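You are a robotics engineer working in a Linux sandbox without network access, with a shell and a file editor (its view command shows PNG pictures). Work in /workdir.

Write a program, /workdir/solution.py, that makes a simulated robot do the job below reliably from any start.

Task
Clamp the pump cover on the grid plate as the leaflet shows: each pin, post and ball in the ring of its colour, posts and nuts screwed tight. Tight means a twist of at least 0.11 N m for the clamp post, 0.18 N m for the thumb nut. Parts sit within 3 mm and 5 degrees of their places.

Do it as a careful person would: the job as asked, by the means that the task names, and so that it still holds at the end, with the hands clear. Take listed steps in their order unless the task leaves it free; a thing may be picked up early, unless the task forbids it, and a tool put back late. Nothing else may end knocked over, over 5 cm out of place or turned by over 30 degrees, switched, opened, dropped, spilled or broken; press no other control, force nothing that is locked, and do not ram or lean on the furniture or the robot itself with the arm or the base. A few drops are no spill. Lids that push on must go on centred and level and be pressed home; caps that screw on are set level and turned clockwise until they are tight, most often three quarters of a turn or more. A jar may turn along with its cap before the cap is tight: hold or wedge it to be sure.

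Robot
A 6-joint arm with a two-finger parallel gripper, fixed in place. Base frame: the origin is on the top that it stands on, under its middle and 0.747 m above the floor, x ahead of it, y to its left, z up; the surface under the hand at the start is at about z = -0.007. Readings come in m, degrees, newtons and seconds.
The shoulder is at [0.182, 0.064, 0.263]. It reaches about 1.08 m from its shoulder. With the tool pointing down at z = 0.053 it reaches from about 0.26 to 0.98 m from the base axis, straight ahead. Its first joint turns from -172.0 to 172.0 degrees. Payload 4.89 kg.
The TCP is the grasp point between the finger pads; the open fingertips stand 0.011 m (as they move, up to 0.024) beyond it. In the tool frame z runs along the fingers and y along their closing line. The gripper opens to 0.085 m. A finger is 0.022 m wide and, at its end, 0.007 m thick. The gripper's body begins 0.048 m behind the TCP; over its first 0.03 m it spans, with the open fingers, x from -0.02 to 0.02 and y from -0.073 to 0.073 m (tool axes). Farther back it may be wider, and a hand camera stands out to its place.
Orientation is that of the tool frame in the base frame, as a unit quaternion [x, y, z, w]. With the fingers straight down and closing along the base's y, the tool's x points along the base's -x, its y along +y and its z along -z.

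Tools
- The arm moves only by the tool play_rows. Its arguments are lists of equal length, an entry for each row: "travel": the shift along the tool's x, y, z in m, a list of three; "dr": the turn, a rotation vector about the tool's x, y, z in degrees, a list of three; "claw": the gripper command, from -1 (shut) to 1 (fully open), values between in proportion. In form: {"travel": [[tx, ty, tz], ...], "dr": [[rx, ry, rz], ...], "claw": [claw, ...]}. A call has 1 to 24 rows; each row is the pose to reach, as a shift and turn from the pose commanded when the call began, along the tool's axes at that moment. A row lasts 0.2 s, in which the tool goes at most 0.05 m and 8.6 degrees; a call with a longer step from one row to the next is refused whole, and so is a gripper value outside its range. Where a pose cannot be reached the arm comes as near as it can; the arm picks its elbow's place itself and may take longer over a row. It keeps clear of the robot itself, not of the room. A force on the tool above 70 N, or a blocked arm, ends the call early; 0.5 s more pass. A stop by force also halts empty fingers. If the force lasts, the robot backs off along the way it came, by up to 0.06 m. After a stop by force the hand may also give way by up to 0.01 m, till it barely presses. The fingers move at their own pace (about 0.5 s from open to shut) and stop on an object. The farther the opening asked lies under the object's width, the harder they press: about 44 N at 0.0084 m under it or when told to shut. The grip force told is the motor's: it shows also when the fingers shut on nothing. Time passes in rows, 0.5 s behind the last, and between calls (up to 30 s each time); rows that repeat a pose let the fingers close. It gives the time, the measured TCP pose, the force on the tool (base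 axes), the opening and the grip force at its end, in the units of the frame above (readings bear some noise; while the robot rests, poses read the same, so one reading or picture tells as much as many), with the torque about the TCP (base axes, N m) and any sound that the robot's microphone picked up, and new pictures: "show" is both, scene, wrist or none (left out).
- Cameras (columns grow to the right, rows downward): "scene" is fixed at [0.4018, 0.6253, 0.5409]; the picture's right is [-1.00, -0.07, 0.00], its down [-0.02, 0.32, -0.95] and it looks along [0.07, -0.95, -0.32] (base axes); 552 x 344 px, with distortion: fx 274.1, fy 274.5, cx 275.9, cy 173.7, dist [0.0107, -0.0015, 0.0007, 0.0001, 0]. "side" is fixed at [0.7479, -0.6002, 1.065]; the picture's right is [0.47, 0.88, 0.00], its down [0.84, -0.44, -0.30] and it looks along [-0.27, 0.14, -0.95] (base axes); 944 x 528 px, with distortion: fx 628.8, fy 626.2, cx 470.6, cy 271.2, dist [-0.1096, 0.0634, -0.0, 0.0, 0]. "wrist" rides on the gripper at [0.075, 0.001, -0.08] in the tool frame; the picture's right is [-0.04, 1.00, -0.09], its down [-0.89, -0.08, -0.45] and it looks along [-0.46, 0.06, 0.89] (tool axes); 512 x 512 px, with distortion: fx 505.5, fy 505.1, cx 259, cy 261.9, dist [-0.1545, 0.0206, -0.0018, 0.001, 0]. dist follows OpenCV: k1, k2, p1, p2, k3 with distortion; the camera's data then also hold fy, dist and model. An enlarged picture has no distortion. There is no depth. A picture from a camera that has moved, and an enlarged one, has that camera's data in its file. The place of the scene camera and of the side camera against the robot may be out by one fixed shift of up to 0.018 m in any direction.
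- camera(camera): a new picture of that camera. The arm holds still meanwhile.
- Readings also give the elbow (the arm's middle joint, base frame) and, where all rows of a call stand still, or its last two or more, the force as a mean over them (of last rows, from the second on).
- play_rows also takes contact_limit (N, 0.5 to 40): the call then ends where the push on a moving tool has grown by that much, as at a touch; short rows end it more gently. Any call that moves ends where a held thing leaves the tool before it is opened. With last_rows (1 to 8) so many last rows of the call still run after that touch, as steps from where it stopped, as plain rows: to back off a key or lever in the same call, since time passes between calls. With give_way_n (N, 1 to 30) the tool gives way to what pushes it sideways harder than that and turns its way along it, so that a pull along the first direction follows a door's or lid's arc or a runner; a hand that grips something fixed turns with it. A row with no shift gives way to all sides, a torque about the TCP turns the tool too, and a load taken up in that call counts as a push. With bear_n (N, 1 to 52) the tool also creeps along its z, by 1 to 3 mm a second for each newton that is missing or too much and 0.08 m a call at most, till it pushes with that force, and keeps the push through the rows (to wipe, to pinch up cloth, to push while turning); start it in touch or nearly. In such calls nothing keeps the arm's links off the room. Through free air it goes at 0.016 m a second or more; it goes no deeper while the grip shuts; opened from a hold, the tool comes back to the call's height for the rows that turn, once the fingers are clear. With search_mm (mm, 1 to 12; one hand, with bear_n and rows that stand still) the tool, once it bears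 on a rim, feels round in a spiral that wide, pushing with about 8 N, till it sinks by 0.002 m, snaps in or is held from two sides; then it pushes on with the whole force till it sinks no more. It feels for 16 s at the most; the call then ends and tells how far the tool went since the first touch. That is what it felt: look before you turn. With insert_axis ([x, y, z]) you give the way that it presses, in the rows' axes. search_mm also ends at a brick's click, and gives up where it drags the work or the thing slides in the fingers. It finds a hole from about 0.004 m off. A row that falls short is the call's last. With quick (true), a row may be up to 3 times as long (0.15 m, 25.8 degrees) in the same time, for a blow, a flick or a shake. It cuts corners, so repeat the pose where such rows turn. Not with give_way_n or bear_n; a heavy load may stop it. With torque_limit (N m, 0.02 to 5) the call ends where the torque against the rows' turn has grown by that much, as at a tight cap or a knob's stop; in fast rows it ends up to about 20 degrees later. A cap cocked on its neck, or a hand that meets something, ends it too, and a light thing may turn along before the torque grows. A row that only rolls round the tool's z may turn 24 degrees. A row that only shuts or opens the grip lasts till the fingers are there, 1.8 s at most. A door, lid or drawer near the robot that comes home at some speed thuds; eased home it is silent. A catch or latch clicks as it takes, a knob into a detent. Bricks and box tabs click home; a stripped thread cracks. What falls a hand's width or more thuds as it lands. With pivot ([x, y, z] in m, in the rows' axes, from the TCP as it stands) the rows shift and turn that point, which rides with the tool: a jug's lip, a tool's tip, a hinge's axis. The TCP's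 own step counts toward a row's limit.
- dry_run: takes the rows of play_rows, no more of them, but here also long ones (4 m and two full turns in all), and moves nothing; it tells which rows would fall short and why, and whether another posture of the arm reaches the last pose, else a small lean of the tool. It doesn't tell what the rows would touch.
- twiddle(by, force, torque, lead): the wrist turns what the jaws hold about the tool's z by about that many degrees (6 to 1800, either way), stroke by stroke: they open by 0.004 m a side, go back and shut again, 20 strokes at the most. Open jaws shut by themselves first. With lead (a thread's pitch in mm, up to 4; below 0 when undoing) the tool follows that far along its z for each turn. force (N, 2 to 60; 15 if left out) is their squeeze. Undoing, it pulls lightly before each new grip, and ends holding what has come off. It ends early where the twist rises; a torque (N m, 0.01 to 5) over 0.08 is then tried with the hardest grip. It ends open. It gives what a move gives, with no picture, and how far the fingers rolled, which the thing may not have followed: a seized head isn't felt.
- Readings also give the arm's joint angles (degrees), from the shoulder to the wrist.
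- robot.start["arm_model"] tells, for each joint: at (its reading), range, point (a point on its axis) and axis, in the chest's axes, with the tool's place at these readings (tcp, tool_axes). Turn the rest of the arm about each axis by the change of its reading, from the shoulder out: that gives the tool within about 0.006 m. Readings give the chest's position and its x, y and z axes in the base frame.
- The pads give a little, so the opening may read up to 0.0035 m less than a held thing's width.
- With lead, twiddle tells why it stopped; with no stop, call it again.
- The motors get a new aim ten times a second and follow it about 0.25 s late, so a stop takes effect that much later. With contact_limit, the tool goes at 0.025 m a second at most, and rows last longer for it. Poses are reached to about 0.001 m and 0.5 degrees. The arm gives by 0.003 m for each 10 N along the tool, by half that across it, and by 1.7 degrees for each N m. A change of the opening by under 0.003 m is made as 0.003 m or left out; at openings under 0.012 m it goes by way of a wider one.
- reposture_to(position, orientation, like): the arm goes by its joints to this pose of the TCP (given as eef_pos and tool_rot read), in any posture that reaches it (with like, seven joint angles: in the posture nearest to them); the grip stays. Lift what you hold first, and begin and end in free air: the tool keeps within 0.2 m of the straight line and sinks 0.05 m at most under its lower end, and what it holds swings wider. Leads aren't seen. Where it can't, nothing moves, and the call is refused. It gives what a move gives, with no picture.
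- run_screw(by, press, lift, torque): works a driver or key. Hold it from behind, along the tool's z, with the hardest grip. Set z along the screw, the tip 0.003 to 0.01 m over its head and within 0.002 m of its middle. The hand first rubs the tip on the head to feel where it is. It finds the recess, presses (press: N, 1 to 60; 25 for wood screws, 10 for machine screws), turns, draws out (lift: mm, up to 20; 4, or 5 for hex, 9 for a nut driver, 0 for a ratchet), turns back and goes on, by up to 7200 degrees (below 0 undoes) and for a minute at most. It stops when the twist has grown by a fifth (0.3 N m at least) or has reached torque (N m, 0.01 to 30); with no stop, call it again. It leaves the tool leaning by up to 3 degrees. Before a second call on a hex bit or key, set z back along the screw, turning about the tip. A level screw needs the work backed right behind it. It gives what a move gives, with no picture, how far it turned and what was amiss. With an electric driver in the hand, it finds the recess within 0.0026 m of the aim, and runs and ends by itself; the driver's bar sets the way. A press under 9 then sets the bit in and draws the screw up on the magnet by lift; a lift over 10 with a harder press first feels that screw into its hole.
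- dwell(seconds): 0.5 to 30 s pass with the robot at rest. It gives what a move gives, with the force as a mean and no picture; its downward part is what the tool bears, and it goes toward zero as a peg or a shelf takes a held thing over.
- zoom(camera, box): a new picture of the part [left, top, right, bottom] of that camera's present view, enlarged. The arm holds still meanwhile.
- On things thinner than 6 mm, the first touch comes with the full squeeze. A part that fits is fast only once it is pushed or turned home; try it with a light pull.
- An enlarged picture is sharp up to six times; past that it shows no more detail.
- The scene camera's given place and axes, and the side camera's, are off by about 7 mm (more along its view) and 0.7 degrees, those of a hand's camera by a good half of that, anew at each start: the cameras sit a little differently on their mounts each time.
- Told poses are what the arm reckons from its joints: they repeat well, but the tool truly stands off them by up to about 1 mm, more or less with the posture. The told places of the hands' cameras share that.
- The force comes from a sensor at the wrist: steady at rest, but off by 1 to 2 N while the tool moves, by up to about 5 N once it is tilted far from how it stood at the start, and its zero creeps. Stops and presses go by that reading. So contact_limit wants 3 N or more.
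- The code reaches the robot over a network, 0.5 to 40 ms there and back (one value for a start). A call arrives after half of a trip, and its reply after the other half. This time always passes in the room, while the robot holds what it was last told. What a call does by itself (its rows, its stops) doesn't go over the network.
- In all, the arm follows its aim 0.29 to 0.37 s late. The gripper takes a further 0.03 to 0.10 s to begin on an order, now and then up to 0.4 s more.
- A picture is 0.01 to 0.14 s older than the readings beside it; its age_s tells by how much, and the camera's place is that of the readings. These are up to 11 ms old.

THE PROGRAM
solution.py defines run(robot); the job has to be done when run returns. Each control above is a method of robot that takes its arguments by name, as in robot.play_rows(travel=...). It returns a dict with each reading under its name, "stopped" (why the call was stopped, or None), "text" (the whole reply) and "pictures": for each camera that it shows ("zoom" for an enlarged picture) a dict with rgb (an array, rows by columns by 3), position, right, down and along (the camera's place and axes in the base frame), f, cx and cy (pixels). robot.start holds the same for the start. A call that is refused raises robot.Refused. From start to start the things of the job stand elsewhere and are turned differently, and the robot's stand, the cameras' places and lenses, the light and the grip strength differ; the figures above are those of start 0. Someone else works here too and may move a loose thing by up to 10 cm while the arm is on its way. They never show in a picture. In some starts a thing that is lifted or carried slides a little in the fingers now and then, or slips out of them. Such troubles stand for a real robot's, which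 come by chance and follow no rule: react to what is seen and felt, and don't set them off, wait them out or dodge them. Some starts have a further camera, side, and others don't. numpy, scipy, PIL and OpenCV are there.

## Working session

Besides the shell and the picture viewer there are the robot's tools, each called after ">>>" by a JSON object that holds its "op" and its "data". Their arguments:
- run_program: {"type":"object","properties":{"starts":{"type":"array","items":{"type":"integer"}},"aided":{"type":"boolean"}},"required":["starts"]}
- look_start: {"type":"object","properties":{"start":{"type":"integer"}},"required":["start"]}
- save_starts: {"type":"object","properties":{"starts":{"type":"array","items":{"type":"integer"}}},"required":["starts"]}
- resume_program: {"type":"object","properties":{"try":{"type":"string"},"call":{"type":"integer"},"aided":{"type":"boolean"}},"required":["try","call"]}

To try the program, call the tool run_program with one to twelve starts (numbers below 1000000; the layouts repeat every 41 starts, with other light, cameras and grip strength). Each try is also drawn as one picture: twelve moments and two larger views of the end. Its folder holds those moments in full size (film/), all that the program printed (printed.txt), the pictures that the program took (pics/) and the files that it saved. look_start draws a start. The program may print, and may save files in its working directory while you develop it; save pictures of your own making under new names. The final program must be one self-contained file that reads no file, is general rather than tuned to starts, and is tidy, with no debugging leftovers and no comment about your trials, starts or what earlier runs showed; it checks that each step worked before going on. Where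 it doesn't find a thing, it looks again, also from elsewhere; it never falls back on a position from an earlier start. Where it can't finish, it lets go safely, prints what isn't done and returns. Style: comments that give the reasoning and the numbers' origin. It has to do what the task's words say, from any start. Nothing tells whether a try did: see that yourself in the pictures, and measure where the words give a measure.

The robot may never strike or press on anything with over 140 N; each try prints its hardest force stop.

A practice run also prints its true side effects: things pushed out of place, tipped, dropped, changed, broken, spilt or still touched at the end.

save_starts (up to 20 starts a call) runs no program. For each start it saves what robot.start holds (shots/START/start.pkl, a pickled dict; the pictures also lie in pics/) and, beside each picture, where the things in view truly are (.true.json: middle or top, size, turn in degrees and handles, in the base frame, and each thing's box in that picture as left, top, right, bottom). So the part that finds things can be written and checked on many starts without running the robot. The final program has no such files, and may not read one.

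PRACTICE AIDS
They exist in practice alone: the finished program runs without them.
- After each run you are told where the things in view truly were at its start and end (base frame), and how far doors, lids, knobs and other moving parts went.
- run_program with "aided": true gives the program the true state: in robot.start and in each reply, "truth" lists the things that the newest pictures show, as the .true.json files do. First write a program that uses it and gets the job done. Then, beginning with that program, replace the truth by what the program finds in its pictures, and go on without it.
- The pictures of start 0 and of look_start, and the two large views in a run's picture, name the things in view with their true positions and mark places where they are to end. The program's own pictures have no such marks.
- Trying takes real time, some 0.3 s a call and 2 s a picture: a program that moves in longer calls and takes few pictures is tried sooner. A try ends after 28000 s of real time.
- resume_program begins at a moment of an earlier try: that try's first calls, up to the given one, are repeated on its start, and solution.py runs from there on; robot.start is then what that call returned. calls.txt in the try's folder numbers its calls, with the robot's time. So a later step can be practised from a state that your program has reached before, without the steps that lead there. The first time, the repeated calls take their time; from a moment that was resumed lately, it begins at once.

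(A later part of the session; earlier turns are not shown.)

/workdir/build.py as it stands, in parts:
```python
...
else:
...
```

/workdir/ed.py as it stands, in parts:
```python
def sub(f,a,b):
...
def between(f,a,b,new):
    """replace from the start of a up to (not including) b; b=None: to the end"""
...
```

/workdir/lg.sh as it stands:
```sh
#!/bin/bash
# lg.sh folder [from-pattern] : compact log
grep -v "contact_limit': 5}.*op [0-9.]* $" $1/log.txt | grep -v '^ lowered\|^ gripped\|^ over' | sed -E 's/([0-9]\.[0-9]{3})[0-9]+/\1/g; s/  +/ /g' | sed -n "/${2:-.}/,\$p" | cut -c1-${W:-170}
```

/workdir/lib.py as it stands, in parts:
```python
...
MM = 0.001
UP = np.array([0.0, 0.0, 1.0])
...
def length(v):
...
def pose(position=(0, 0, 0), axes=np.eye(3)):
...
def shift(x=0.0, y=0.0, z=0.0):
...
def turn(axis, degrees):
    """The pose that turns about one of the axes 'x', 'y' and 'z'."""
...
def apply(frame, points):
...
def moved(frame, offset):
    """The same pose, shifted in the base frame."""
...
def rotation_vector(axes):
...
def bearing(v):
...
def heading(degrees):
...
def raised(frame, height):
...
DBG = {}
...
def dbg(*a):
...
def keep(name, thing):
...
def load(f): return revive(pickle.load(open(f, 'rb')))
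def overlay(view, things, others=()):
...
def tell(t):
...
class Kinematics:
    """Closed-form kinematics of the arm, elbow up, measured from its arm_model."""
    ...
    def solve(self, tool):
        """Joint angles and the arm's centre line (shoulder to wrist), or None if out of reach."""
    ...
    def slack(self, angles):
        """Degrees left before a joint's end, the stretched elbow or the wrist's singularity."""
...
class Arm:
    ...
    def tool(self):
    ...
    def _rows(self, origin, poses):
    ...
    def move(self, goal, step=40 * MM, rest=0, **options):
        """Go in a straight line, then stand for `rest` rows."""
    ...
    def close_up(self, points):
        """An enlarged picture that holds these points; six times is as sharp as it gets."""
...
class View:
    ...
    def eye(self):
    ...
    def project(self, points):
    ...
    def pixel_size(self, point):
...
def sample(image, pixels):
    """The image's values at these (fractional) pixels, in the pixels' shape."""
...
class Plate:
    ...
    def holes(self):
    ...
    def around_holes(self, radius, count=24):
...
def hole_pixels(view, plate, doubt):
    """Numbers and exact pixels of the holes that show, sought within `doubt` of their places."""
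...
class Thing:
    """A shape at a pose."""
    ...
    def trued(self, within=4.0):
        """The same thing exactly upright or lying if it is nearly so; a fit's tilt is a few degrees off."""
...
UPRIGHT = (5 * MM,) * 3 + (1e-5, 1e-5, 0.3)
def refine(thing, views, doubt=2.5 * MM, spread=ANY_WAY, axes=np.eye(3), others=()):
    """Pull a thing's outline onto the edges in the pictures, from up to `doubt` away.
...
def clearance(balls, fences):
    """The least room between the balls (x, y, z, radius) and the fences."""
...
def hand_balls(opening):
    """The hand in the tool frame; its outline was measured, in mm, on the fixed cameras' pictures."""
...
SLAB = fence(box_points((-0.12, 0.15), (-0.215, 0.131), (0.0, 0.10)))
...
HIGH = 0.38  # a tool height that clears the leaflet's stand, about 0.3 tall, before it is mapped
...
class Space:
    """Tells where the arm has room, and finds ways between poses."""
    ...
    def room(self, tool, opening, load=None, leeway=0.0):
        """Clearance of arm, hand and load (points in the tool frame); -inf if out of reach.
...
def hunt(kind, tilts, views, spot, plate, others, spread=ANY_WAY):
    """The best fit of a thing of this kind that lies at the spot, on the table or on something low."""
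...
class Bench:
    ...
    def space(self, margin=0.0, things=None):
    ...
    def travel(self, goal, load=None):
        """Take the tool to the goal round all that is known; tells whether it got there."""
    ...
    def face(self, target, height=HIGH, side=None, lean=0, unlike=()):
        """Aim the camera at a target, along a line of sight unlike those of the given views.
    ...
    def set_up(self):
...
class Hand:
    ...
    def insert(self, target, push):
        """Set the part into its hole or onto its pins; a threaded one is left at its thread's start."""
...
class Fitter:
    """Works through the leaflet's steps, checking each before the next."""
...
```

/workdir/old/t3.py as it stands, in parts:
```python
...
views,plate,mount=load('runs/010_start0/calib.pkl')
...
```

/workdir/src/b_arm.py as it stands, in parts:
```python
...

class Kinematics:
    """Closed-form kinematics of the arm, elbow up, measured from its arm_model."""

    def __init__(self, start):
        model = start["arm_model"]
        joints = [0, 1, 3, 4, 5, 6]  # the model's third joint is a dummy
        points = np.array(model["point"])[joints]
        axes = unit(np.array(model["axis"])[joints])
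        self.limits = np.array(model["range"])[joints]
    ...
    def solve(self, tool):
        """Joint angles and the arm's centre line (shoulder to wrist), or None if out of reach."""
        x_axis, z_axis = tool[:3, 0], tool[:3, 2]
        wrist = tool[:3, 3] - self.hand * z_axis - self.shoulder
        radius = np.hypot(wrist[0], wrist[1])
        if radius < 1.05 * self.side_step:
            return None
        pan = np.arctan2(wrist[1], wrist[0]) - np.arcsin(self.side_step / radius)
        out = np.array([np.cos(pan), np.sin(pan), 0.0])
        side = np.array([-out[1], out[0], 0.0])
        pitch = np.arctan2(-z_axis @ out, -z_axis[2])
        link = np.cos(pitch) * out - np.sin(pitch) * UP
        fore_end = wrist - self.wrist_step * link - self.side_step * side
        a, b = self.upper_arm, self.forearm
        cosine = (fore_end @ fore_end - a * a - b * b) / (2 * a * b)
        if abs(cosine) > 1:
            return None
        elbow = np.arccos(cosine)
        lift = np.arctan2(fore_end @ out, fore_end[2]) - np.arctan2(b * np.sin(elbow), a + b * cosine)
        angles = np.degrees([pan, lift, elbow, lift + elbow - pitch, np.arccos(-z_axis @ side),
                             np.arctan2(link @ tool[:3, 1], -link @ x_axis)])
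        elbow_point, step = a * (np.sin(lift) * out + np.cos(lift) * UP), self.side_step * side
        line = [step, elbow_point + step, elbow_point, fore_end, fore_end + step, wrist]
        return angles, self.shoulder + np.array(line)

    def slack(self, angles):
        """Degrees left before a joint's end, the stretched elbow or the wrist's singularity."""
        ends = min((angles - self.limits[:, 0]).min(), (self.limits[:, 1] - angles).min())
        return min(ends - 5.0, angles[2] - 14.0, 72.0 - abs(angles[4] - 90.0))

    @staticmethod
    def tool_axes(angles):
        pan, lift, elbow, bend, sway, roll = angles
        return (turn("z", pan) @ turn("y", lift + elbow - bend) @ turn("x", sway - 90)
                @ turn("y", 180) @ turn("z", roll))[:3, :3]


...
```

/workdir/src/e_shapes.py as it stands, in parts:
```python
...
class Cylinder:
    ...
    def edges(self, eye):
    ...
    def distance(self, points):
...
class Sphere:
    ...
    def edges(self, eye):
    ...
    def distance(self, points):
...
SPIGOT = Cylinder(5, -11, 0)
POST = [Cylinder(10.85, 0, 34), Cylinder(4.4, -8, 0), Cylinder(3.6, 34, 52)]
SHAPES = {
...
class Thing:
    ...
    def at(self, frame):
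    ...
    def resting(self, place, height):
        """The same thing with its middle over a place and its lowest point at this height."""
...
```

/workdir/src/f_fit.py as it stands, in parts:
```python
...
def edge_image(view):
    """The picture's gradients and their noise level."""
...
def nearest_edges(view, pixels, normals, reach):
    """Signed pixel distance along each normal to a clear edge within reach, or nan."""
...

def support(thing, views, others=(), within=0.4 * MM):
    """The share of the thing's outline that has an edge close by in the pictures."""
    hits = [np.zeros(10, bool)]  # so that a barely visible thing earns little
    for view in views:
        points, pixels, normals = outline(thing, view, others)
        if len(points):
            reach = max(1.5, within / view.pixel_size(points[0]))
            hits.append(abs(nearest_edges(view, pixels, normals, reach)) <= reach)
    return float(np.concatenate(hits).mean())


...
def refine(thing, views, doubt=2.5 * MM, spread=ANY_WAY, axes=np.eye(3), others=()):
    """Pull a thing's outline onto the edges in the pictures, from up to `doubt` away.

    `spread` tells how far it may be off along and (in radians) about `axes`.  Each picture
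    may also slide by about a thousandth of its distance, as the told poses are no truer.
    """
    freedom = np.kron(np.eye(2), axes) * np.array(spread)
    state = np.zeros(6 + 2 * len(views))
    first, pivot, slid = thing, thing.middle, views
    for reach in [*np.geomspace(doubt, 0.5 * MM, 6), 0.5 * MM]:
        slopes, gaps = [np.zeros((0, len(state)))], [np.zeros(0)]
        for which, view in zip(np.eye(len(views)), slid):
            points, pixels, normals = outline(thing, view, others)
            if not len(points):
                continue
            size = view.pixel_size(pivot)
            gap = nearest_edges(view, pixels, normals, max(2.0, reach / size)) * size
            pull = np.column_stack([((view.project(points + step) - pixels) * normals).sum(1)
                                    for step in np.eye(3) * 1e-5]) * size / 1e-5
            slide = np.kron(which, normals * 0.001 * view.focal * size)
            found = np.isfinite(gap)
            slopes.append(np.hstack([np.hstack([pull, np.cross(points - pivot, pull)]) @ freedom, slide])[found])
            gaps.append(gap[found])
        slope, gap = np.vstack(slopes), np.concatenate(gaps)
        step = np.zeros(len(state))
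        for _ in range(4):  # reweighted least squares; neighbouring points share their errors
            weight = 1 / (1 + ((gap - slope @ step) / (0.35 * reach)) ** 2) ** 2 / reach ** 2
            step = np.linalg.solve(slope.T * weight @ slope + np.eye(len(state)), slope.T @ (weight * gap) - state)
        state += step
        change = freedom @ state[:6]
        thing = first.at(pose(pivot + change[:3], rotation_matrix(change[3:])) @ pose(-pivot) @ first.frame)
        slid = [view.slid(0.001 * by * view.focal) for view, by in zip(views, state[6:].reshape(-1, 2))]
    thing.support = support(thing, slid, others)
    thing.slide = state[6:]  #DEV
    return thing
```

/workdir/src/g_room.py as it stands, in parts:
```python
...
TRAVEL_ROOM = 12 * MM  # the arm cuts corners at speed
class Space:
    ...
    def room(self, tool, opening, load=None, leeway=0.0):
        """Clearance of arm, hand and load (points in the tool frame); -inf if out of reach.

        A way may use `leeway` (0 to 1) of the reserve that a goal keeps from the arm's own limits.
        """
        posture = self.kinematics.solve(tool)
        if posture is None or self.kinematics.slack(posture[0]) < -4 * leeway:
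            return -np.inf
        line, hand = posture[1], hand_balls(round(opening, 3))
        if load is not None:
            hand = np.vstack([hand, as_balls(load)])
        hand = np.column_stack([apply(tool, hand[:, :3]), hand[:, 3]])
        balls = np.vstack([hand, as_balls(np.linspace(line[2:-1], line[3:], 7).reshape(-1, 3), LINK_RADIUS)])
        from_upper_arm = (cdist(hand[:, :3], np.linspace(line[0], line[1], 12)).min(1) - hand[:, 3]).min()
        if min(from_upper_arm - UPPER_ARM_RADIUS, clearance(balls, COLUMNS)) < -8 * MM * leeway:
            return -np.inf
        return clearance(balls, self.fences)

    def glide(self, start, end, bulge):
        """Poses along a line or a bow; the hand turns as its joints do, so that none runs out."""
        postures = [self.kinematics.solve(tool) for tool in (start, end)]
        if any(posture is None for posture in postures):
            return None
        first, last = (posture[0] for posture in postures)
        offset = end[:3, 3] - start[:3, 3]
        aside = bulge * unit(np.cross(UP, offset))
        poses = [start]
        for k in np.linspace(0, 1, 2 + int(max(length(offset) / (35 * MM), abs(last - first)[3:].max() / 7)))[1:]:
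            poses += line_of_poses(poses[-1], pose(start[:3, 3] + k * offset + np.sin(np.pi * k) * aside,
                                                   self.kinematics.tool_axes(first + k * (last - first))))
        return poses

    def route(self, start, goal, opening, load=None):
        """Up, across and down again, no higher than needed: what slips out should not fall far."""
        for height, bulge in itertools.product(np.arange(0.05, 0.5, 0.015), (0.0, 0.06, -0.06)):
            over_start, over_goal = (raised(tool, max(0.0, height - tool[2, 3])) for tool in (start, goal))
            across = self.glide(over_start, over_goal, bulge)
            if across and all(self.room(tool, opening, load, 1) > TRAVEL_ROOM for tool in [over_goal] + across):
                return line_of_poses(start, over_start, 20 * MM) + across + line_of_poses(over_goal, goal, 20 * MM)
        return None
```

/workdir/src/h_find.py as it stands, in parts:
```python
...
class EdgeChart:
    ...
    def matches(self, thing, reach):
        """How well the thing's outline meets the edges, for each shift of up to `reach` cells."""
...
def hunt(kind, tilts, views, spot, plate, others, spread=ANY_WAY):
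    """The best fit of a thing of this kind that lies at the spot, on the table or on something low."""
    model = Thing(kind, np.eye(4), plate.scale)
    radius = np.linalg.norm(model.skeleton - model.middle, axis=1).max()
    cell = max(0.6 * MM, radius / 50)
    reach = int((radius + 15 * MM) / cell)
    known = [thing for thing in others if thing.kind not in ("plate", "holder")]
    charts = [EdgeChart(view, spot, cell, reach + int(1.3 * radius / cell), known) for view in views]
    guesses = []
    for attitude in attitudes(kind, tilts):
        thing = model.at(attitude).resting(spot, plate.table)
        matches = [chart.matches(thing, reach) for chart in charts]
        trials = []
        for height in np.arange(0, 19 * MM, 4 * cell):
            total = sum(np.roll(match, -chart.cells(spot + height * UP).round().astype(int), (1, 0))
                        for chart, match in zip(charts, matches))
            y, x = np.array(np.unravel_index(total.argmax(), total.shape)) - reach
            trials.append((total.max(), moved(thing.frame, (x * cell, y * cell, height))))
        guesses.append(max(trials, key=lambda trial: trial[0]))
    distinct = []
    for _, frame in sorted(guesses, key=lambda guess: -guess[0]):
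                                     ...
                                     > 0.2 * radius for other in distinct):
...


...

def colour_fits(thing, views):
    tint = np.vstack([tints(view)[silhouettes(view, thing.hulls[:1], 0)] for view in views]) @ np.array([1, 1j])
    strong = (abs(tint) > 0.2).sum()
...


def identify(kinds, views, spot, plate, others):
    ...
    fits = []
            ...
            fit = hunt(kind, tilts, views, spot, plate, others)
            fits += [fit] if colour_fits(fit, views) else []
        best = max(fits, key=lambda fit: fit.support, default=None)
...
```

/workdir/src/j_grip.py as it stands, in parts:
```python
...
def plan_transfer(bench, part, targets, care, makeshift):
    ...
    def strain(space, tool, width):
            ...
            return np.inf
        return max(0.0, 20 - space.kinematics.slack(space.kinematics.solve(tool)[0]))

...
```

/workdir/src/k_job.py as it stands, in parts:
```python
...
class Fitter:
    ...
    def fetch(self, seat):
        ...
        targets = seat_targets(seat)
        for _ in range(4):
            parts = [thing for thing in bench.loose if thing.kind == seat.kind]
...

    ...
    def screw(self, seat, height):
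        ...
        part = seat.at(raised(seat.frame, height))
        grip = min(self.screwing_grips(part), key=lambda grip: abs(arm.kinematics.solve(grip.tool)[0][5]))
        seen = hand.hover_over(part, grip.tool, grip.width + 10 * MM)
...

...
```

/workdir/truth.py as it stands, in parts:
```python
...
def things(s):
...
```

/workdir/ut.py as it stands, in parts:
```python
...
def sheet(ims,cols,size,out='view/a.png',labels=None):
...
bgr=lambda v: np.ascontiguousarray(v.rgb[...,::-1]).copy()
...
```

```bash
cd /workdir && ./lg.sh runs/017_start44 'cover attempt 0' | uniq | head -90
```

```text
=== cover attempt 0 at 730s, real 415s
measured #27 cover o=[817.4 83.6 -6.9] tilt=0.2 yaw=-18.1 sup=0.92 [ 0.386 -0.176 0.833]
fetch #27 cover o=[817.4 83.6 -6.9] tilt=0.0 yaw=-18.1 sup=0.00 gap 0.012 tilt 0.0 cost 9.309e-08
 hover #28 cover o=[817.7 83.5 -6.9] tilt=0.0 yaw=-18.0 sup=0.92 [ 0.325 -0.132 0. ]
 in hand [ 0.224 0.027 -0.139] [-0.016 0.208 -0.138] 0.902
 [758s] {'contact_limit': 4} [ 567.4 -128.2 65.3] F [0.5, 0.7, 0.2] op 0.030 stopped in row 15: CONTACT
 touched [0.153 0.371 0.194]
 eased [-0.014 0.547 -1.509] [0.22 0.5 1.51]
inspect #30 cover o=[ 566.8 -128. 27. ] tilt=0.1 yaw=7.4 sup=0.91 [-0.052 0.416 -0.542] 0.273
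=== clamp arm attempt 0 at 767s, real 440s
measured #31 clamp arm o=[ 761. -207.4 -6.7] tilt=0.3 yaw=-112.7 sup=0.94 [ 0.372 -0.377 0.291]
fetch #31 clamp arm o=[ 761. -207.4 -6.7] tilt=0.0 yaw=-112.7 sup=0.00 gap 0.012 tilt 1.478e-06 cost 3.600
 hover #32 clamp arm o=[ 760.6 -208.3 -6.7] tilt=0.0 yaw=-112.7 sup=0.85 [-0.465 -0.831 0. ]
 in hand [ 0.178 -0.087 0.114] [ 0.000 -0.315 -0.015] 0.724
 [798s] {'contact_limit': 4} [ 634.3 -119.3 64.6] F [1.0, 0.6, 0.7] op 0.018 stopped in row 24: CONTACT
 touched [0.324 0.160 0.052]
 eased [ 0.180 -0.009 -0.998] [0.17 0.03 1. ]
inspect #34 clamp arm o=[ 651.7 -116.7 38.7] tilt=0.2 yaw=-172.3 sup=0.77 [ 0.264 0.364 -0.135] 0.028
=== clamp arm attempt 0 at 808s, real 467s
measured #35 clamp arm o=[ 974.8 -195.9 -6.5] tilt=1.7 yaw=142.0 sup=0.95 [ 0.119 -1.234 -0.841]
fetch #35 clamp arm o=[ 974.9 -195.8 -6.5] tilt=0.0 yaw=142.0 sup=0.00 gap 0.012 tilt 14.999 cost 16.485
 hover #36 clamp arm o=[ 975.3 -195.4 -6.5] tilt=0.0 yaw=142.0 sup=0.88 [0.398 0.434 0. ]
 in hand [-0.165 0.022 -0.132] [-0.001 -0.170 -0.02 ] 0.910
 [844s] {'contact_limit': 4} [ 504.9 -137. 67.1] F [0.5, 0.5, 0.8] op 0.018 stopped in row 23: CONTACT
 touched [ 0.062 -0.283 0.487]
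 eased [-0.079 0.081 -1.054] [ 0.2 -0.05 1.04]
inspect #38 clamp arm o=[ 481.6 -139.8 39.9] tilt=6.0 yaw=7.9 sup=0.71 [-0.764 -0.078 1.003] 6.007
SETBACK the clamp arm does not sit right
spot [ 0.202 -0.046 0.006] None []
spot [ 0.515 -0.120 0.006] None [('clamp arm', 0.46)]
dry would fall short: row 7, 8, 9, 10, 11, 12, 13, 14, 15, 16, 17 (row 7: the arm would meet the robot's body; short by 0.012 m and 4.0 degrees; no clear posture reaches 
dry would fall short: row 6, 7, 8, 9, 10, 11, 12, 13, 14, 15, 16, 17, 18, 19, 20, 21 (row 6: the arm would meet the robot's body; short by 0.011 m and 3.0 degrees; no cle
dry would fall short: row 6, 7, 8, 9, 10, 11, 12, 13, 14, 15, 16, 17, 18, 19 (row 6: the arm would meet the robot's body; short by 0.009 m and 2.0 degrees; no clear postu
cannot face [0.145 0.193 0.006] 6
spot [0.145 0.193 0.006] None []
dry would fall short: row 7, 8, 9, 10, 11, 12, 13, 14, 15, 16, 17, 18, 19, 20, 21 (row 7: the arm would meet the robot's body; short by 0.01 m and 3.0 degrees; another po
dry would fall short: row 7, 8, 9, 10, 11, 12, 13, 14, 15, 16, 17, 18, 19 (row 7: the arm would meet the robot's body; short by 0.008 m and 2.0 degrees; no clear posture 
cannot face [0.17 0.196 0.006] 6
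spot [0.17 0.196 0.006] None []
spot [ 0.516 -0.165 0.006] #38 clamp arm o=[ 475.7 -207.4 -5.4] tilt=23.7 yaw=-14.5 sup=0.60 [('clamp arm', 0.36), ('clamp arm', 0.6)]
=== clamp arm attempt 1 at 933s, real 552s
SETBACK the clamp arm is no longer where it was
=== clamp arm attempt 2 at 976s, real 577s
SETBACK the clamp arm is no longer where it was
=== clamp arm attempt 3 at 1018s, real 602s
measured #41 clamp arm o=[ 479.2 -208.6 -4.5] tilt=8.5 yaw=97.6 sup=0.86 [ 2.035 -0.435 -2.018]
measured #42 nut o=[ 525.1 -238.6 -7.3] tilt=1.1 yaw=0.0 sup=0.95 [ 0.183 -0.433 0.409 ]
aside #42 nut o=[ 524.9 -238.6 -7.3] tilt=0.0 yaw=-162.5 sup=0.00 -> #42 nut o=[ 399.2 -231.7 -6.6] tilt=0.0 yaw=0.0 sup=0.00 (0.004, 0.012) 6.681e-05
 hover #43 nut o=[ 524.9 -237.5 -7.3] tilt=0.0 yaw=-162.5 sup=0.15 [-0.058 1.090 0. ]
SETBACK the nut is no longer where it was
spot [ 0.579 -0.257 0.006] #43 nut o=[ 580.7 -256. -6.7] tilt=0.3 yaw=0.0 sup=0.78 [('nut', 0.78)]
=== clamp arm attempt 4 at 1097s, real 658s
measured #44 clamp arm o=[ 480.5 -208.1 -7.6] tilt=0.3 yaw=97.6 sup=0.89 [ 0.731 0.472 -3.068]
SETBACK the clamp arm cannot be gripped where it lies
=== clamp arm attempt 5 at 1118s, real 677s
measured #45 clamp arm o=[ 480.3 -208.1 -7.4] tilt=0.5 yaw=97.6 sup=0.77 [-0.176 -0.023 0.183 ]
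SETBACK the clamp arm cannot be gripped where it lies
=== clamp arm attempt 6 at 1136s, real 695s
SETBACK the clamp arm is no longer where it was
```

```bash
cd /workdir && export OMP_NUM_THREADS=1 OPENBLAS_NUM_THREADS=1 && cat > /tmp/a.py <<'EOF'
import sys; sys.path.insert(0,'/workdir')
from ut import *
ims=[]
for f in ['runs/017_start44/o038_seat.jpg','runs/017_start44/o044_measure.jpg','runs/017_start60/o007_seat.jpg','runs/017_start60/o002_hover.jpg','runs/017_start60/o004_hover.jpg']:
    im=cv2.imread(f); h=im.shape[0]; ims+=[im[:,i:i+h] for i in range(0,im.shape[1],h)]
for f in sorted(glob.glob('runs/017_start60/spot*.pkl'),key=lambda f:int(re.search(r'spot(\d+)',f).group(1)))[:12]:
    D=load(f)
    if abs(D['spot'][0]-.4953)<.002: ims+=[bgr(v) for v in D['views']]; print(f)
im=cv2.imread('runs/017_start60/o040_seat.jpg'); h=im.shape[0]; ims+=[im[:,i:i+h] for i in range(0,im.shape[1],h)]
sheet(ims,4,400)
D=load(sorted(glob.glob('runs/017_start17/spot121*.pkl'))[0]); k=Kinematics(pickle.load(open('shots/0/start.pkl','rb')))
for v in D['views']: print(v.tool[:3,3],k.solve(v.tool)[0],k.slack(k.solve(v.tool)[0]))
print(k.limits)
S=load(sorted(glob.glob('runs/017_start17/survey*.pkl'))[0]); sp=Space(k,0,S['screens']); print(sp.room(v.tool,.085),sp.room(v.tool,.085,None,1))
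EOF
python3 /tmp/a.py
```

```text
runs/017_start60/spot167.pkl
[ 0.3714 -0.4571  0.381 ] [-69.6823   6.6718  92.4434  99.1892  89.8261  -6.0462] 66.55656656985626Traceback (most recent call last):
  File "/tmp/a.py", line 12, in <module>
    for v in D['views']: print(v.tool[:3,3],k.solve(v.tool)[0],k.slack(k.solve(v.tool)[0]))
                                            ~~~~~~~~~~~~~~~^^^
TypeError: 'NoneType' object is not subscriptable
```

View /workdir/view/a.png

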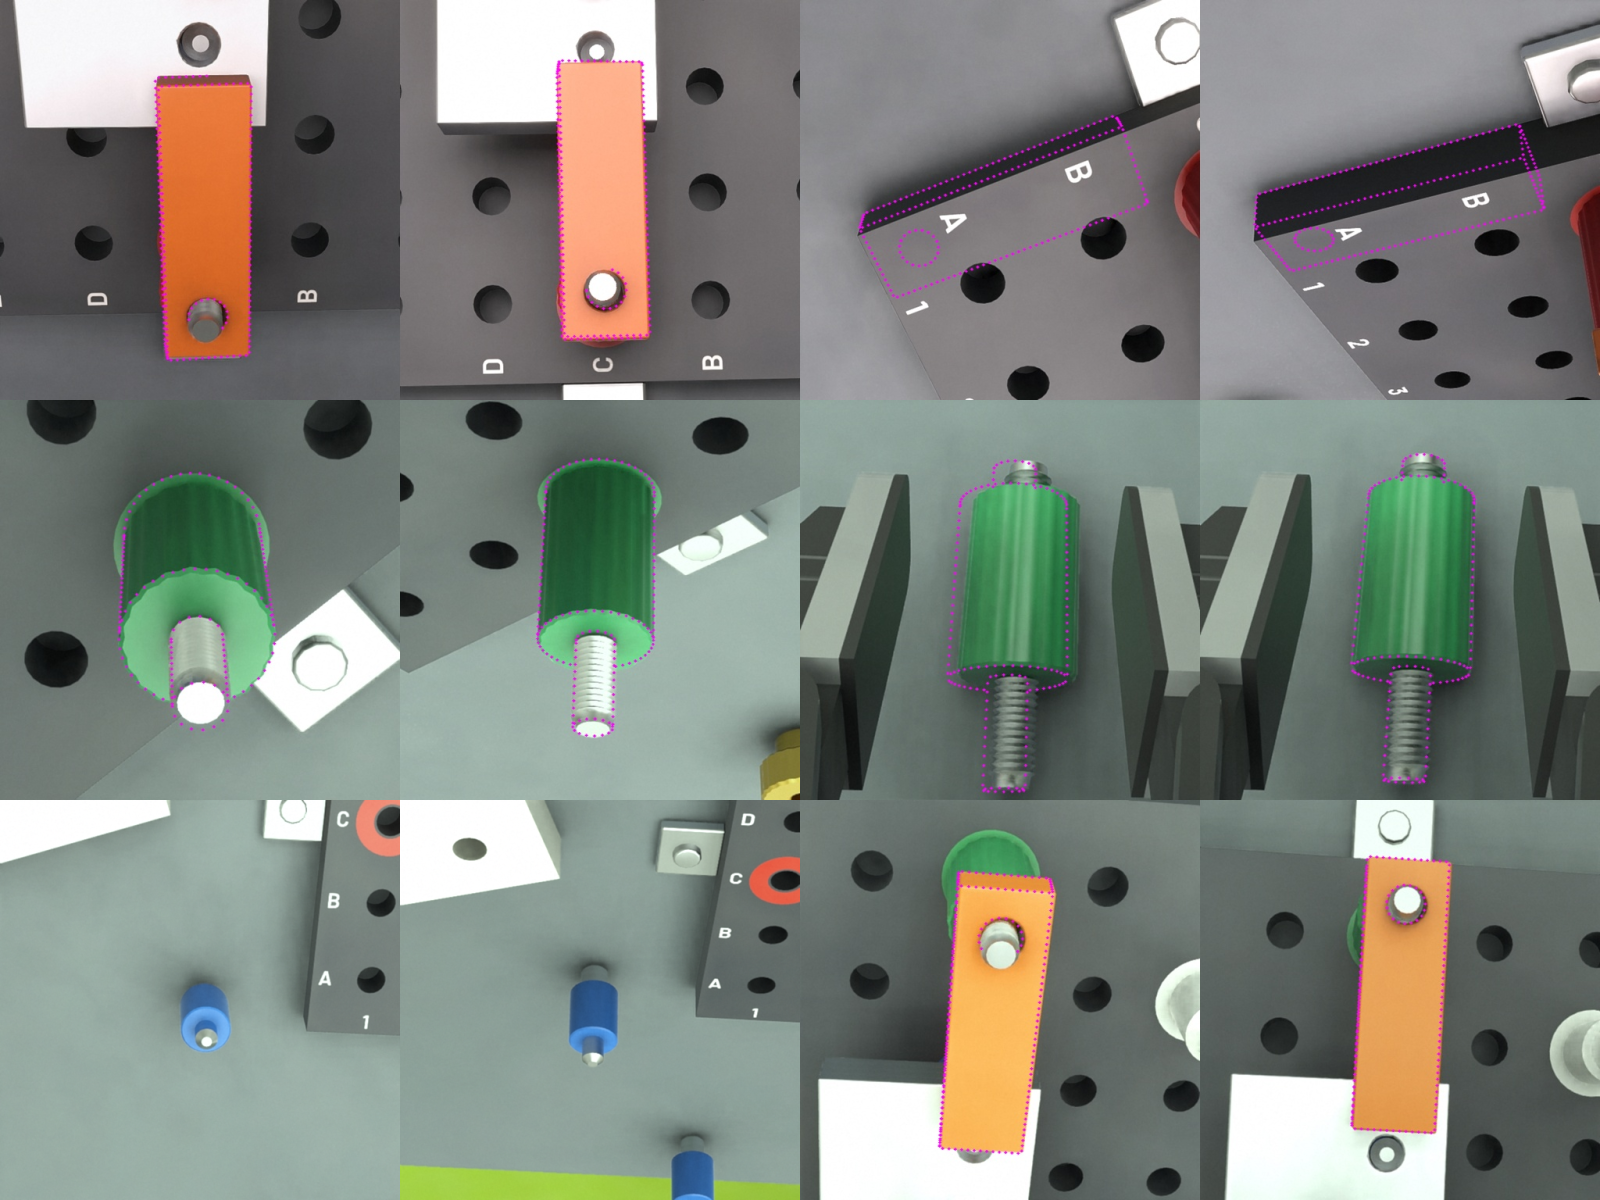

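```bash
cd /workdir && export OMP_NUM_THREADS=1 OPENBLAS_NUM_THREADS=1 && cat > /tmp/a.py <<'EOF'
import sys; sys.path.insert(0,'/workdir')
from ut import *
k=Kinematics(pickle.load(open('shots/0/start.pkl','rb')))
D=load(sorted(glob.glob('runs/017_start17/spot121*.pkl'))[0]); v=D['views'][1]
w=v.tool[:3,3]-k.hand*v.tool[:3,2]-k.shoulder; print(v.tool[:3,3],w,np.hypot(*w[:2]),k.side_step,k.hand,k.wrist_step,k.upper_arm,k.forearm,k.shoulder,k.limits.tolist())
D=load('runs/017_start60/spot167.pkl'); S=load(sorted(glob.glob('runs/017_start60/survey*.pkl'))[0]); pl=S['plate']
t=Thing('locating pin',shift(.4953,-.2340,.0054),pl.scale)
ims=[]
for v in D['views']:
    s=k.solve(v.tool); print(v.tool[:3,3],s and s[0])
    f=refine(t,[v],4*MM,UPRIGHT); print(tell(f))
    ims.append(overlay(v,[t,pl.body]))
print(tell(refine(t,D['views'])),refine(t,D['views']).slide)
f=hunt('locating pin',[0,90,180],D['views'],D['spot'],pl,[pl.body]); print([tell(x) for x in DBG['fits']],DBG['guess'])
sheet(ims,2,600)
EOF
python3 /tmp/a.py; grep -n -B4 -A2 '^[0-9]* 167' runs/017_start60/calls.txt
```

```text
[ 0.235  -0.1799  0.3793] [ 0.1195 -0.0723  0.3261] 0.13970470234855129 0.13403277708002256 0.24209334869170437 0.09998968117415688 0.42500357166306973 0.39197505608696875 [ 0.06   -0.0001  0.2629] [[-170.0, 170.0], [-95.0, 112.0], [2.0, 164.0], [-66.0, 273.0], [-170.0, 170.0], [-175.0, 175.0]]
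[ 0.4452 -0.1252  0.3813] [-37.4733 -14.6289 112.101   97.5846  90.2456  41.6334]
#0 locating pin o=[ 496.1 -233.3    4.3] tilt=0.0 yaw=-0.0 sup=0.79
[0.3753 0.1834 0.3804] [ 27.4843 -11.2632 112.0468  90.9728  61.1681 109.2856]
#0 locating pin o=[ 493.3 -235.3    2. ] tilt=0.0 yaw=-0.0 sup=0.71
#0 locating pin o=[ 495.6 -232.5    6.8] tilt=0.4 yaw=0.0 sup=0.47 [ 0.1965 -0.1371 -0.2502  0.1816]
['#0 locating pin o=[ 493.8 -232.7   24.2] tilt=176.0 yaw=171.8 sup=0.31', '#0 locating pin o=[ 490.5 -222.8   17. ] tilt=90.1 yaw=-76.2 sup=0.22', '#0 locating pin o=[ 496.2 -245.6   11.5] tilt=93.7 yaw=105.2 sup=0.29'] [0.68, 0.48, 0.45]
82-82 159.6 s play_rows
83-83 159.7 s zoom
84-84 164.0 s play_rows
85-85 164.1 s zoom
86:86 167.7 s play_rows
87:87 167.7 s zoom
88-88 174.0 s dry_run
89-89 177.0 s play_rows
--
706-706 1660.7 s play_rows
707-707 1662.0 s play_rows
708-708 1663.3 s play_rows
709-709 1669.1 s play_rows
710:710 1670.1 s play_rows
711:711 1671.3 s play_rows
712:712 1673.0 s play_rows
713:713 1678.2 s play_rows
714:714 1678.2 s zoom
715:715 1679.3 s play_rows
716-716 1680.7 s play_rows
717-717 1681.9 s play_rows
```

View /workdir/view/a.png

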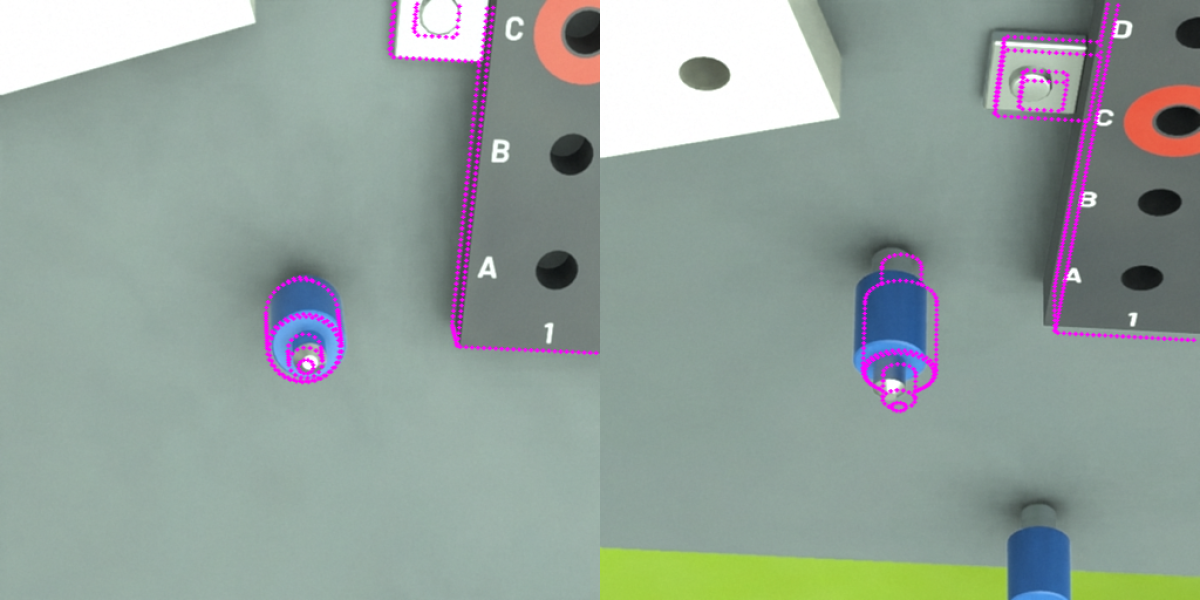

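```bash
cd /workdir && export OMP_NUM_THREADS=1 OPENBLAS_NUM_THREADS=1 && cat > /tmp/e.py <<'EOF'
import sys; sys.path.insert(0,'/workdir')
from ed import *
f='src/b_arm.py'
sub(f,'class Kinematics:','''# The joint angles, the arm's centre line from shoulder to wrist, and the degrees left before
# a joint's end or a singular posture (below zero: out of reach).
Posture = collections.namedtuple("Posture", "angles line slack")


class Kinematics:''')
between(f,'''        """Joint angles and the arm's centre line''','        out = np.array','''        x_axis, z_axis = tool[:3, 0], tool[:3, 2]
        wrist = tool[:3, 3] - self.hand * z_axis - self.shoulder
        askew = np.arcsin(self.side_step / max(length(wrist[:2]), self.side_step))
        pan = np.arctan2(wrist[1], wrist[0]) - askew
''')
between(f,'        cosine = (fore_end','        elbow = np.arccos','''        cosine = np.clip((fore_end @ fore_end - a * a - b * b) / (2 * a * b), -1, 1)
''')
between(f,'        return angles, self.shoulder','    @staticmethod','''        ends = min((angles - self.limits[:, 0]).min(), (self.limits[:, 1] - angles).min())
        slack = min(ends - 5, angles[2] - 14, 72 - abs(angles[4] - 90), 60 - np.degrees(askew))
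        return Posture(angles, self.shoulder + np.array(line), slack)

''')
f='src/g_room.py'
sub(f,'if posture is None or self.kinematics.slack(posture[0]) < -4 * leeway:','if posture.slack < -4 * leeway:')
sub(f,'posture[1], hand_balls','posture.line, hand_balls')
between(f,'        postures = [self.kin','        offset = end','''        first, last = (self.kinematics.solve(tool).angles for tool in (start, end))
''')
sub(f,'''            across = self.glide(over_start, over_goal, bulge)
            if across and all(self.room(tool, opening, load, 1) > TRAVEL_ROOM for tool in [over_goal] + across):
''','''            if clear([over_start, over_goal]) and clear(across := self.glide(over_start, over_goal, bulge)):
''')
sub(f,'''        for height, bulge in itertools''','''        def clear(tools):
            return all(self.room(tool, opening, load, leeway=1) > TRAVEL_ROOM for tool in tools)

        for height, bulge in itertools''')
sub('src/j_grip.py','space.kinematics.slack(space.kinematics.solve(tool)[0])','space.kinematics.solve(tool).slack')
sub('src/k_job.py','solve(grip.tool)[0][5]','solve(grip.tool).angles[5]')
f='src/f_fit.py'
sub(f,'def support(','''def best_offset(view, pixels, normals, reach):
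    """The shift of a whole outline, by up to `reach` pixels, that lays most of it on edges."""
    across, down, noise = edge_image(view)
    steps = np.linspace(-reach, reach, 2 * int(np.clip(reach / 2, 4, 20)) + 1)
    offsets = np.dstack(np.meshgrid(steps, steps))
    probes = offsets.reshape(-1, 1, 2) + pixels
    dx, dy = sample(across, probes), sample(down, probes)
    aligned = ((dx * normals[:, :1] + dy * normals[:, 1:]) ** 2).sum(2)
    total = (dx * dx + dy * dy).sum(2)
    merit = ((aligned / (total + 1e-9)) ** 3 * total / (total + (8 * noise) ** 2)).mean(1)
    merit = cv2.GaussianBlur(merit.reshape(offsets.shape[:2]), (0, 0), 0.7)
    merit *= 1 - 0.1 * (offsets ** 2).sum(2) / reach ** 2
    return offsets.reshape(-1, 2)[merit.argmax()]


def support(''')
sub(f,'''            gap = nearest_edges(view, pixels, normals, max(2.0, reach / size)) * size
''','''            offset = best_offset(view, pixels, normals, 1.5 * doubt / size) if thing is first else np.zeros(2)
            gap = (normals @ offset + nearest_edges(view, pixels + offset, normals, max(2.0, reach / size))) * size
''')
sub(f,'np.geomspace(doubt, 0.5 * MM, 6)','np.geomspace(0.7 * doubt, 0.5 * MM, 6)')
sub(f,'''        step = np.zeros(len(state))
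        for _ in range(4):  # reweighted least squares; neighbouring points share their errors
            weight = 1 / (1 + ((gap - slope @ step) / (0.35 * reach)) ** 2) ** 2 / reach ** 2
            step = np.linalg.solve(slope.T * weight @ slope + np.eye(len(state)), slope.T @ (weight * gap) - state)
''','''        for _ in range(4):  # reweighted least squares; neighbouring points share their errors
            weight = 1 / (1 + (miss / (0.35 * reach)) ** 2) ** 2 / reach ** 2
            step = np.linalg.solve(slope.T * weight @ slope + np.eye(len(state)), slope.T @ (weight * gap) - state)
            miss = gap - slope @ step
''')
sub(f,'''            gap = (normals @ offset + nearest_edges(view, pixels + offset, normals, max(2.0, reach / size))) * size
''','''            miss = nearest_edges(view, pixels + offset, normals, max(2.0, reach / size)) * size
''')
sub(f,'''        slopes, gaps = [np.zeros((0, len(state)))], [np.zeros(0)]
''','''        rows = [np.zeros((0, 2 + len(state)))]
''')
between(f,'            found = np.isfinite(gap)','        for _ in range(4):','''            rows.append(np.column_stack([miss, miss + normals @ offset * size,
                                         np.hstack([pull, np.cross(points - pivot, pull)]) @ freedom, slide]))
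        table = np.vstack(rows)
        table = table[np.isfinite(table[:, 0])]
        miss, gap, slope = table[:, 0], table[:, 1], table[:, 2:]
''')
f='src/h_find.py'
sub(f,'''        trials = []
''','''        # Told poses are up to a quarter of a degree off, so the views need not agree exactly.
        matches[1:] = [0.15 * match + 0.85 * ndimage.maximum_filter(match, play) for match in matches[1:]]
        trials = []
''')
sub(f,'''    guesses = []
''','''    play = 1 + 2 * int(0.004 * length(views[-1].eye - spot) / cell)
    guesses = []
''')
sub(f,'model.at(attitude).resting(spot, plate.table)','model.at(attitude).resting(spot, spot[2] - 15 * MM)')
sub(f,'np.arange(0, 19 * MM, 4 * cell)','np.arange(0, 21 * MM, 4 * cell)')
sub(f,'"""The best fit of a thing of this kind that lies at the spot, on the table or on something low."""','"""The best fit of a thing of this kind that lies at the spot or up to a plate\'s thickness lower."""')
sub(f,'''def colour_fits(thing, views):
''','''def plausible(thing, views, others):
    """Whether a fit has its kind's colour and lies clear of the other things."""
    if any((other.distance(thing.skeleton) < -2.5 * MM).mean() > 0.3 for other in others):
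        return False
''')
sub(f,'colour_fits(fit, views)','plausible(fit, views, others)')
sub('src/e_shapes.py','Cylinder(3.6, 34, 52)','Cylinder(3.6, 34, 52, bevel=0.7)')
EOF
python3 /tmp/e.py && python3 build.py --lib && cat t3.py
```

```text
from ut import *
import sys
from multiprocessing import Pool
def job(s):
    cv2.setNumThreads(1)
    D=load(FILES[s]); pl=D['plate']; fe=leaflet_fence(D['leaf'],pl,1); pl.rings=read_rings(D['scan'][-1],pl)
    S=Survey(D['wide'],pl,[SLAB,fe]); out=[]
    T=[from_truth(t,pl.scale) for t,_ in D['close']]
    for th,(t,vs) in zip(T,D['close']):
        one=S.stir([o for o in T if o is not th]); d=th.distance(S.ground)
        spot=S.ground[np.unravel_index((one*(d<0.008)).argmax(),d.shape)]
        t0=time.time()
        if th.kind=='holder':
            vs=sorted(D['wide'],key=lambda v:length(v.project(spot)-(256,200)))[:2]
            f=hunt('holder',[0],vs,spot,pl); DBG['all']=[round(f.support,2)]
        else: f=identify(list(COLOURS),vs,spot,pl,[pl.body])
        bad=f is None or f.kind[-4:]!=th.kind[-4:] or length(f.middle-th.middle)>0.003 or (f.support<0.68) or (abs(angle_between(f.axis,UP)-t['tilt'])>5 and f.kind!='clamp arm') or (f.kind in('clamp arm','cover') and angle_between(f.frame[:3,0],th.frame[:3,0])>4)
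        out.append((bad,f"{s} {th.kind} {f and ((f.middle-th.middle)*1000).round(1)} tilt {t['tilt']} {f and round(angle_between(f.axis,UP))} {DBG['all']} {time.time()-t0:.1f}",overlay(vs[0],[f] if f else []),time.time()-t0))
    return out
R=sum(Pool(2).map(job,list(FILES)),[])
B=[r for r in R if r[0]]; print(len(R),len(B),np.mean([r[3] for r in R]))
for r in B: print(r[1])
sheet([r[2] for r in B],8,190,labels=[r[1][:12] for r in B])
```

```bash
cd /workdir && export OMP_NUM_THREADS=1 OPENBLAS_NUM_THREADS=1 && sed -i "s/hunt('holder',\[0\],vs,spot,pl)/hunt('holder',[0],vs,spot,pl,[pl.body],UPRIGHT)/" t3.py && python3 t3.py | cut -c1-170; cat > /tmp/a.py <<'EOF'
import sys; sys.path.insert(0,'/workdir')
from ut import *
D=load('runs/017_start60/spot167.pkl'); S=load(sorted(glob.glob('runs/017_start60/survey*.pkl'))[0]); pl=S['plate']
f=hunt('locating pin',[0,90,180],D['views'],D['spot'],pl,[pl.body]); print([tell(x) for x in DBG['fits']],DBG['guess'])
vs,T,_=load('runs/017_start60/o001.pkl'); p=Thing(*T[0]).trued()
vs,T,_=load('runs/017_start60/o002.pkl'); print(tell(refine(p,vs,3*MM,(3 * MM, 3 * MM, 1e-6, 1e-5, 1e-5, 0.1))))
EOF
python3 /tmp/a.py
```

```text
168 12 1.5428275763988495
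43 red post [-0.4  1.1  1.6] tilt 90 90 [('red post', 0.65), ('cover', 0.17), ('red post', 0.41), ('cover', 0.22)] 9.0
48 red post [ 0.3 -1.8 -1.7] tilt 90 92 [('green post', 0.66), ('cover', 0.25), ('green post', 0.43), ('cover', 0.14)] 9.1
17 holder [-1.2  2.8  2.9] tilt 0 0 [0.85] 0.6
45 holder [-0.2  0.2  0.4] tilt 180 0 [0.93] 0.6
46 holder [-0.6 -0.5  0.7] tilt 180 0 [0.93] 0.6
50 holder [-0.1 -0.7  1.1] tilt 180 0 [0.88] 0.7
50 nut [48.5 11.9 -2.8] tilt 0 1 [('rest pin', 0.3), ('nut', 0.85), ('clamp arm', 0.94)] 1.3
53 clamp arm [2.8 0.5 1.7] tilt 0 1 [('rest pin', 0.33), ('nut', 0.29), ('clamp arm', 0.95)] 1.7
53 clamp arm [1.5 1.5 2.3] tilt 0 1 [('rest pin', 0.34), ('nut', 0.21), ('clamp arm', 0.95)] 2.1
53 nut [-47.5   4.2  -3.4] tilt 0 0 [('rest pin', 0.3), ('nut', 0.85), ('clamp arm', 0.95)] 1.6
60 red post [ 2.  -1.5 -2.5] tilt 90 90 [('green post', 0.72)] 0.5
60 red post [ 2.6  0.4 -2.2] tilt 90 89 [('red post', 0.7)] 0.5
['#0 locating pin o=[ 495.3 -234.3    2.6] tilt=0.1 yaw=-0.0 sup=0.78', '#0 locating pin o=[ 496.3 -233.7   23.3] tilt=179.8 yaw=118.2 sup=0.36', '#0 locating pin o=[ 490.2 -223.6   12.6] tilt=87.8 yaw=-76.2 sup=0.28'] [0.83, 0.81, 0.49]
#0 green post o=[ 231.2 -127.8    5.5] tilt=90.0 yaw=58.4 sup=0.72
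```

```bash
cd /workdir && cat > exp7.py <<'EOF'
def run(robot):
    F=Fitter(robot); arm,b=F.arm,F.bench
    arm.move(raised(arm.tool, max(0.0, HIGH - arm.tool[2, 3])))
    b.set_up(); pl=b.plate; rec=[]
    for h,side,lean in [(.38,0,0),(.38,100,30),(.38,-100,-20),(.38,60,-25),(.38,-60,25),(.12,90,0),(.12,-90,-20),(.12,160,10),(.12,0,-30)]:
        if not b.face(pl.middle,h,side,lean): continue
        out=[]
        for k in range(2):
            v=arm.close_up(pl.around_holes(15*MM).reshape(-1,3)); n,p=hole_pixels(v,pl,5*MM)
            out.append((np.median(p-v.project(pl.holes[n]),0)*v.pixel_size(pl.middle)*1000).round(2))
            if k==0: arm.reading=robot.dwell(seconds=1.5)
        rec.append((v,n,p)); dbg(h,arm.kinematics.solve(arm.tool).angles.round(),len(n),out)
    keep('rec',[rec,pl,arm.mount])
    home=shift(.33,-.3,.25)@turn('z',-45)@turn('y',160); dbg(b.travel(home))
    rng=np.random.default_rng(0); P=[]; k=arm.kinematics
    while len(P)<700:
        p=heading(rng.uniform(-110,40))*rng.uniform(.17,.42)+UP*rng.uniform(.02,.2)
        t=pose(p)@turn('z',bearing(p))@turn('y',180+rng.uniform(-20,55))@turn('x',rng.uniform(-35,35))@turn('z',rng.uniform(-130,130))
        hand=hand_balls(.085); hand=np.column_stack([apply(t,hand[:,:3]),hand[:,3]])
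        if k.solve(t).slack<0 or clearance(hand,SLAB[None])<-.03 or abs(rotation_vector(home[:3,:3].T@t[:3,:3])).max()>150: continue
        pre=moved(t,heading(bearing(p))*.06+UP*.04)
        P.append((t,robot.dry_run(**arm._rows(arm.tool,[pre,t]))['text']))
    keep('probe',P)
EOF
python3 build.py exp7.py
```

```text
(no output)
```

>>> {"op": "run_program", "data": {"starts": [43], "aided": true}}

```text
start 43: the program ran to its end; ended at 1 s after 1 calls; force stops 0; side effects: none; picture: runs/018_start43/film.png
truly, at the start (base frame, m): locating pin middle [0.23, -0.46, 0.012], turned 104.0 degrees; locating pin middle [0.263, -0.591, 0.0], turned -58.0 degrees; rest pin middle [0.469, -0.342, 0.007], turned -103.0 degrees; tooling ball middle [0.428, -0.314, 0.021], turned -42.0 degrees; pump cover middle [0.484, -0.523, 0.005], turned 92.0 degrees; clamp arm middle [0.544, -0.723, -0.004], turned -19.0 degrees; clamp arm middle [0.412, -0.82, -0.004], turned 3.0 degrees; clamp post middle [0.121, -0.237, 0.002], turned -109.0 degrees; thumb nut middle [0.465, -0.704, 0.0], turned 88.0 degrees; clamp post middle [0.292, -0.113, 0.002], turned -172.0 degrees; thumb nut middle [0.389, -0.596, 0.0], turned 17.0 degrees
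truly, at the end (base frame, m): locating pin middle [0.23, -0.46, 0.012], turned 104.0 degrees; locating pin middle [0.263, -0.591, 0.0], turned -58.0 degrees; rest pin middle [0.469, -0.342, 0.007], turned -103.0 degrees; tooling ball middle [0.428, -0.314, 0.021], turned -42.0 degrees; pump cover middle [0.484, -0.523, 0.005], turned 92.0 degrees; clamp arm middle [0.544, -0.723, -0.004], turned -19.0 degrees; clamp arm middle [0.412, -0.82, -0.004], turned 3.0 degrees; clamp post middle [0.121, -0.237, 0.002], turned -109.0 degrees; thumb nut middle [0.465, -0.704, 0.0], turned 88.0 degrees; clamp post middle [0.292, -0.113, 0.002], turned -172.0 degrees; thumb nut middle [0.389, -0.596, 0.0], turned 17.0 degrees
CRASH ine 1939, in run
    b.set_up(); pl=b.plate; rec=[]
    ~~~~~~~~^^
  File "solution.py", line 1392, in set_up
    self.find_plate()
    ~~~~~~~~~~~~~~~^^
  File "solution.py", line 1351, in find_plate
    raise Setback("the grid plate was not found")
<run_path>.Setback: the grid plate was not found
```

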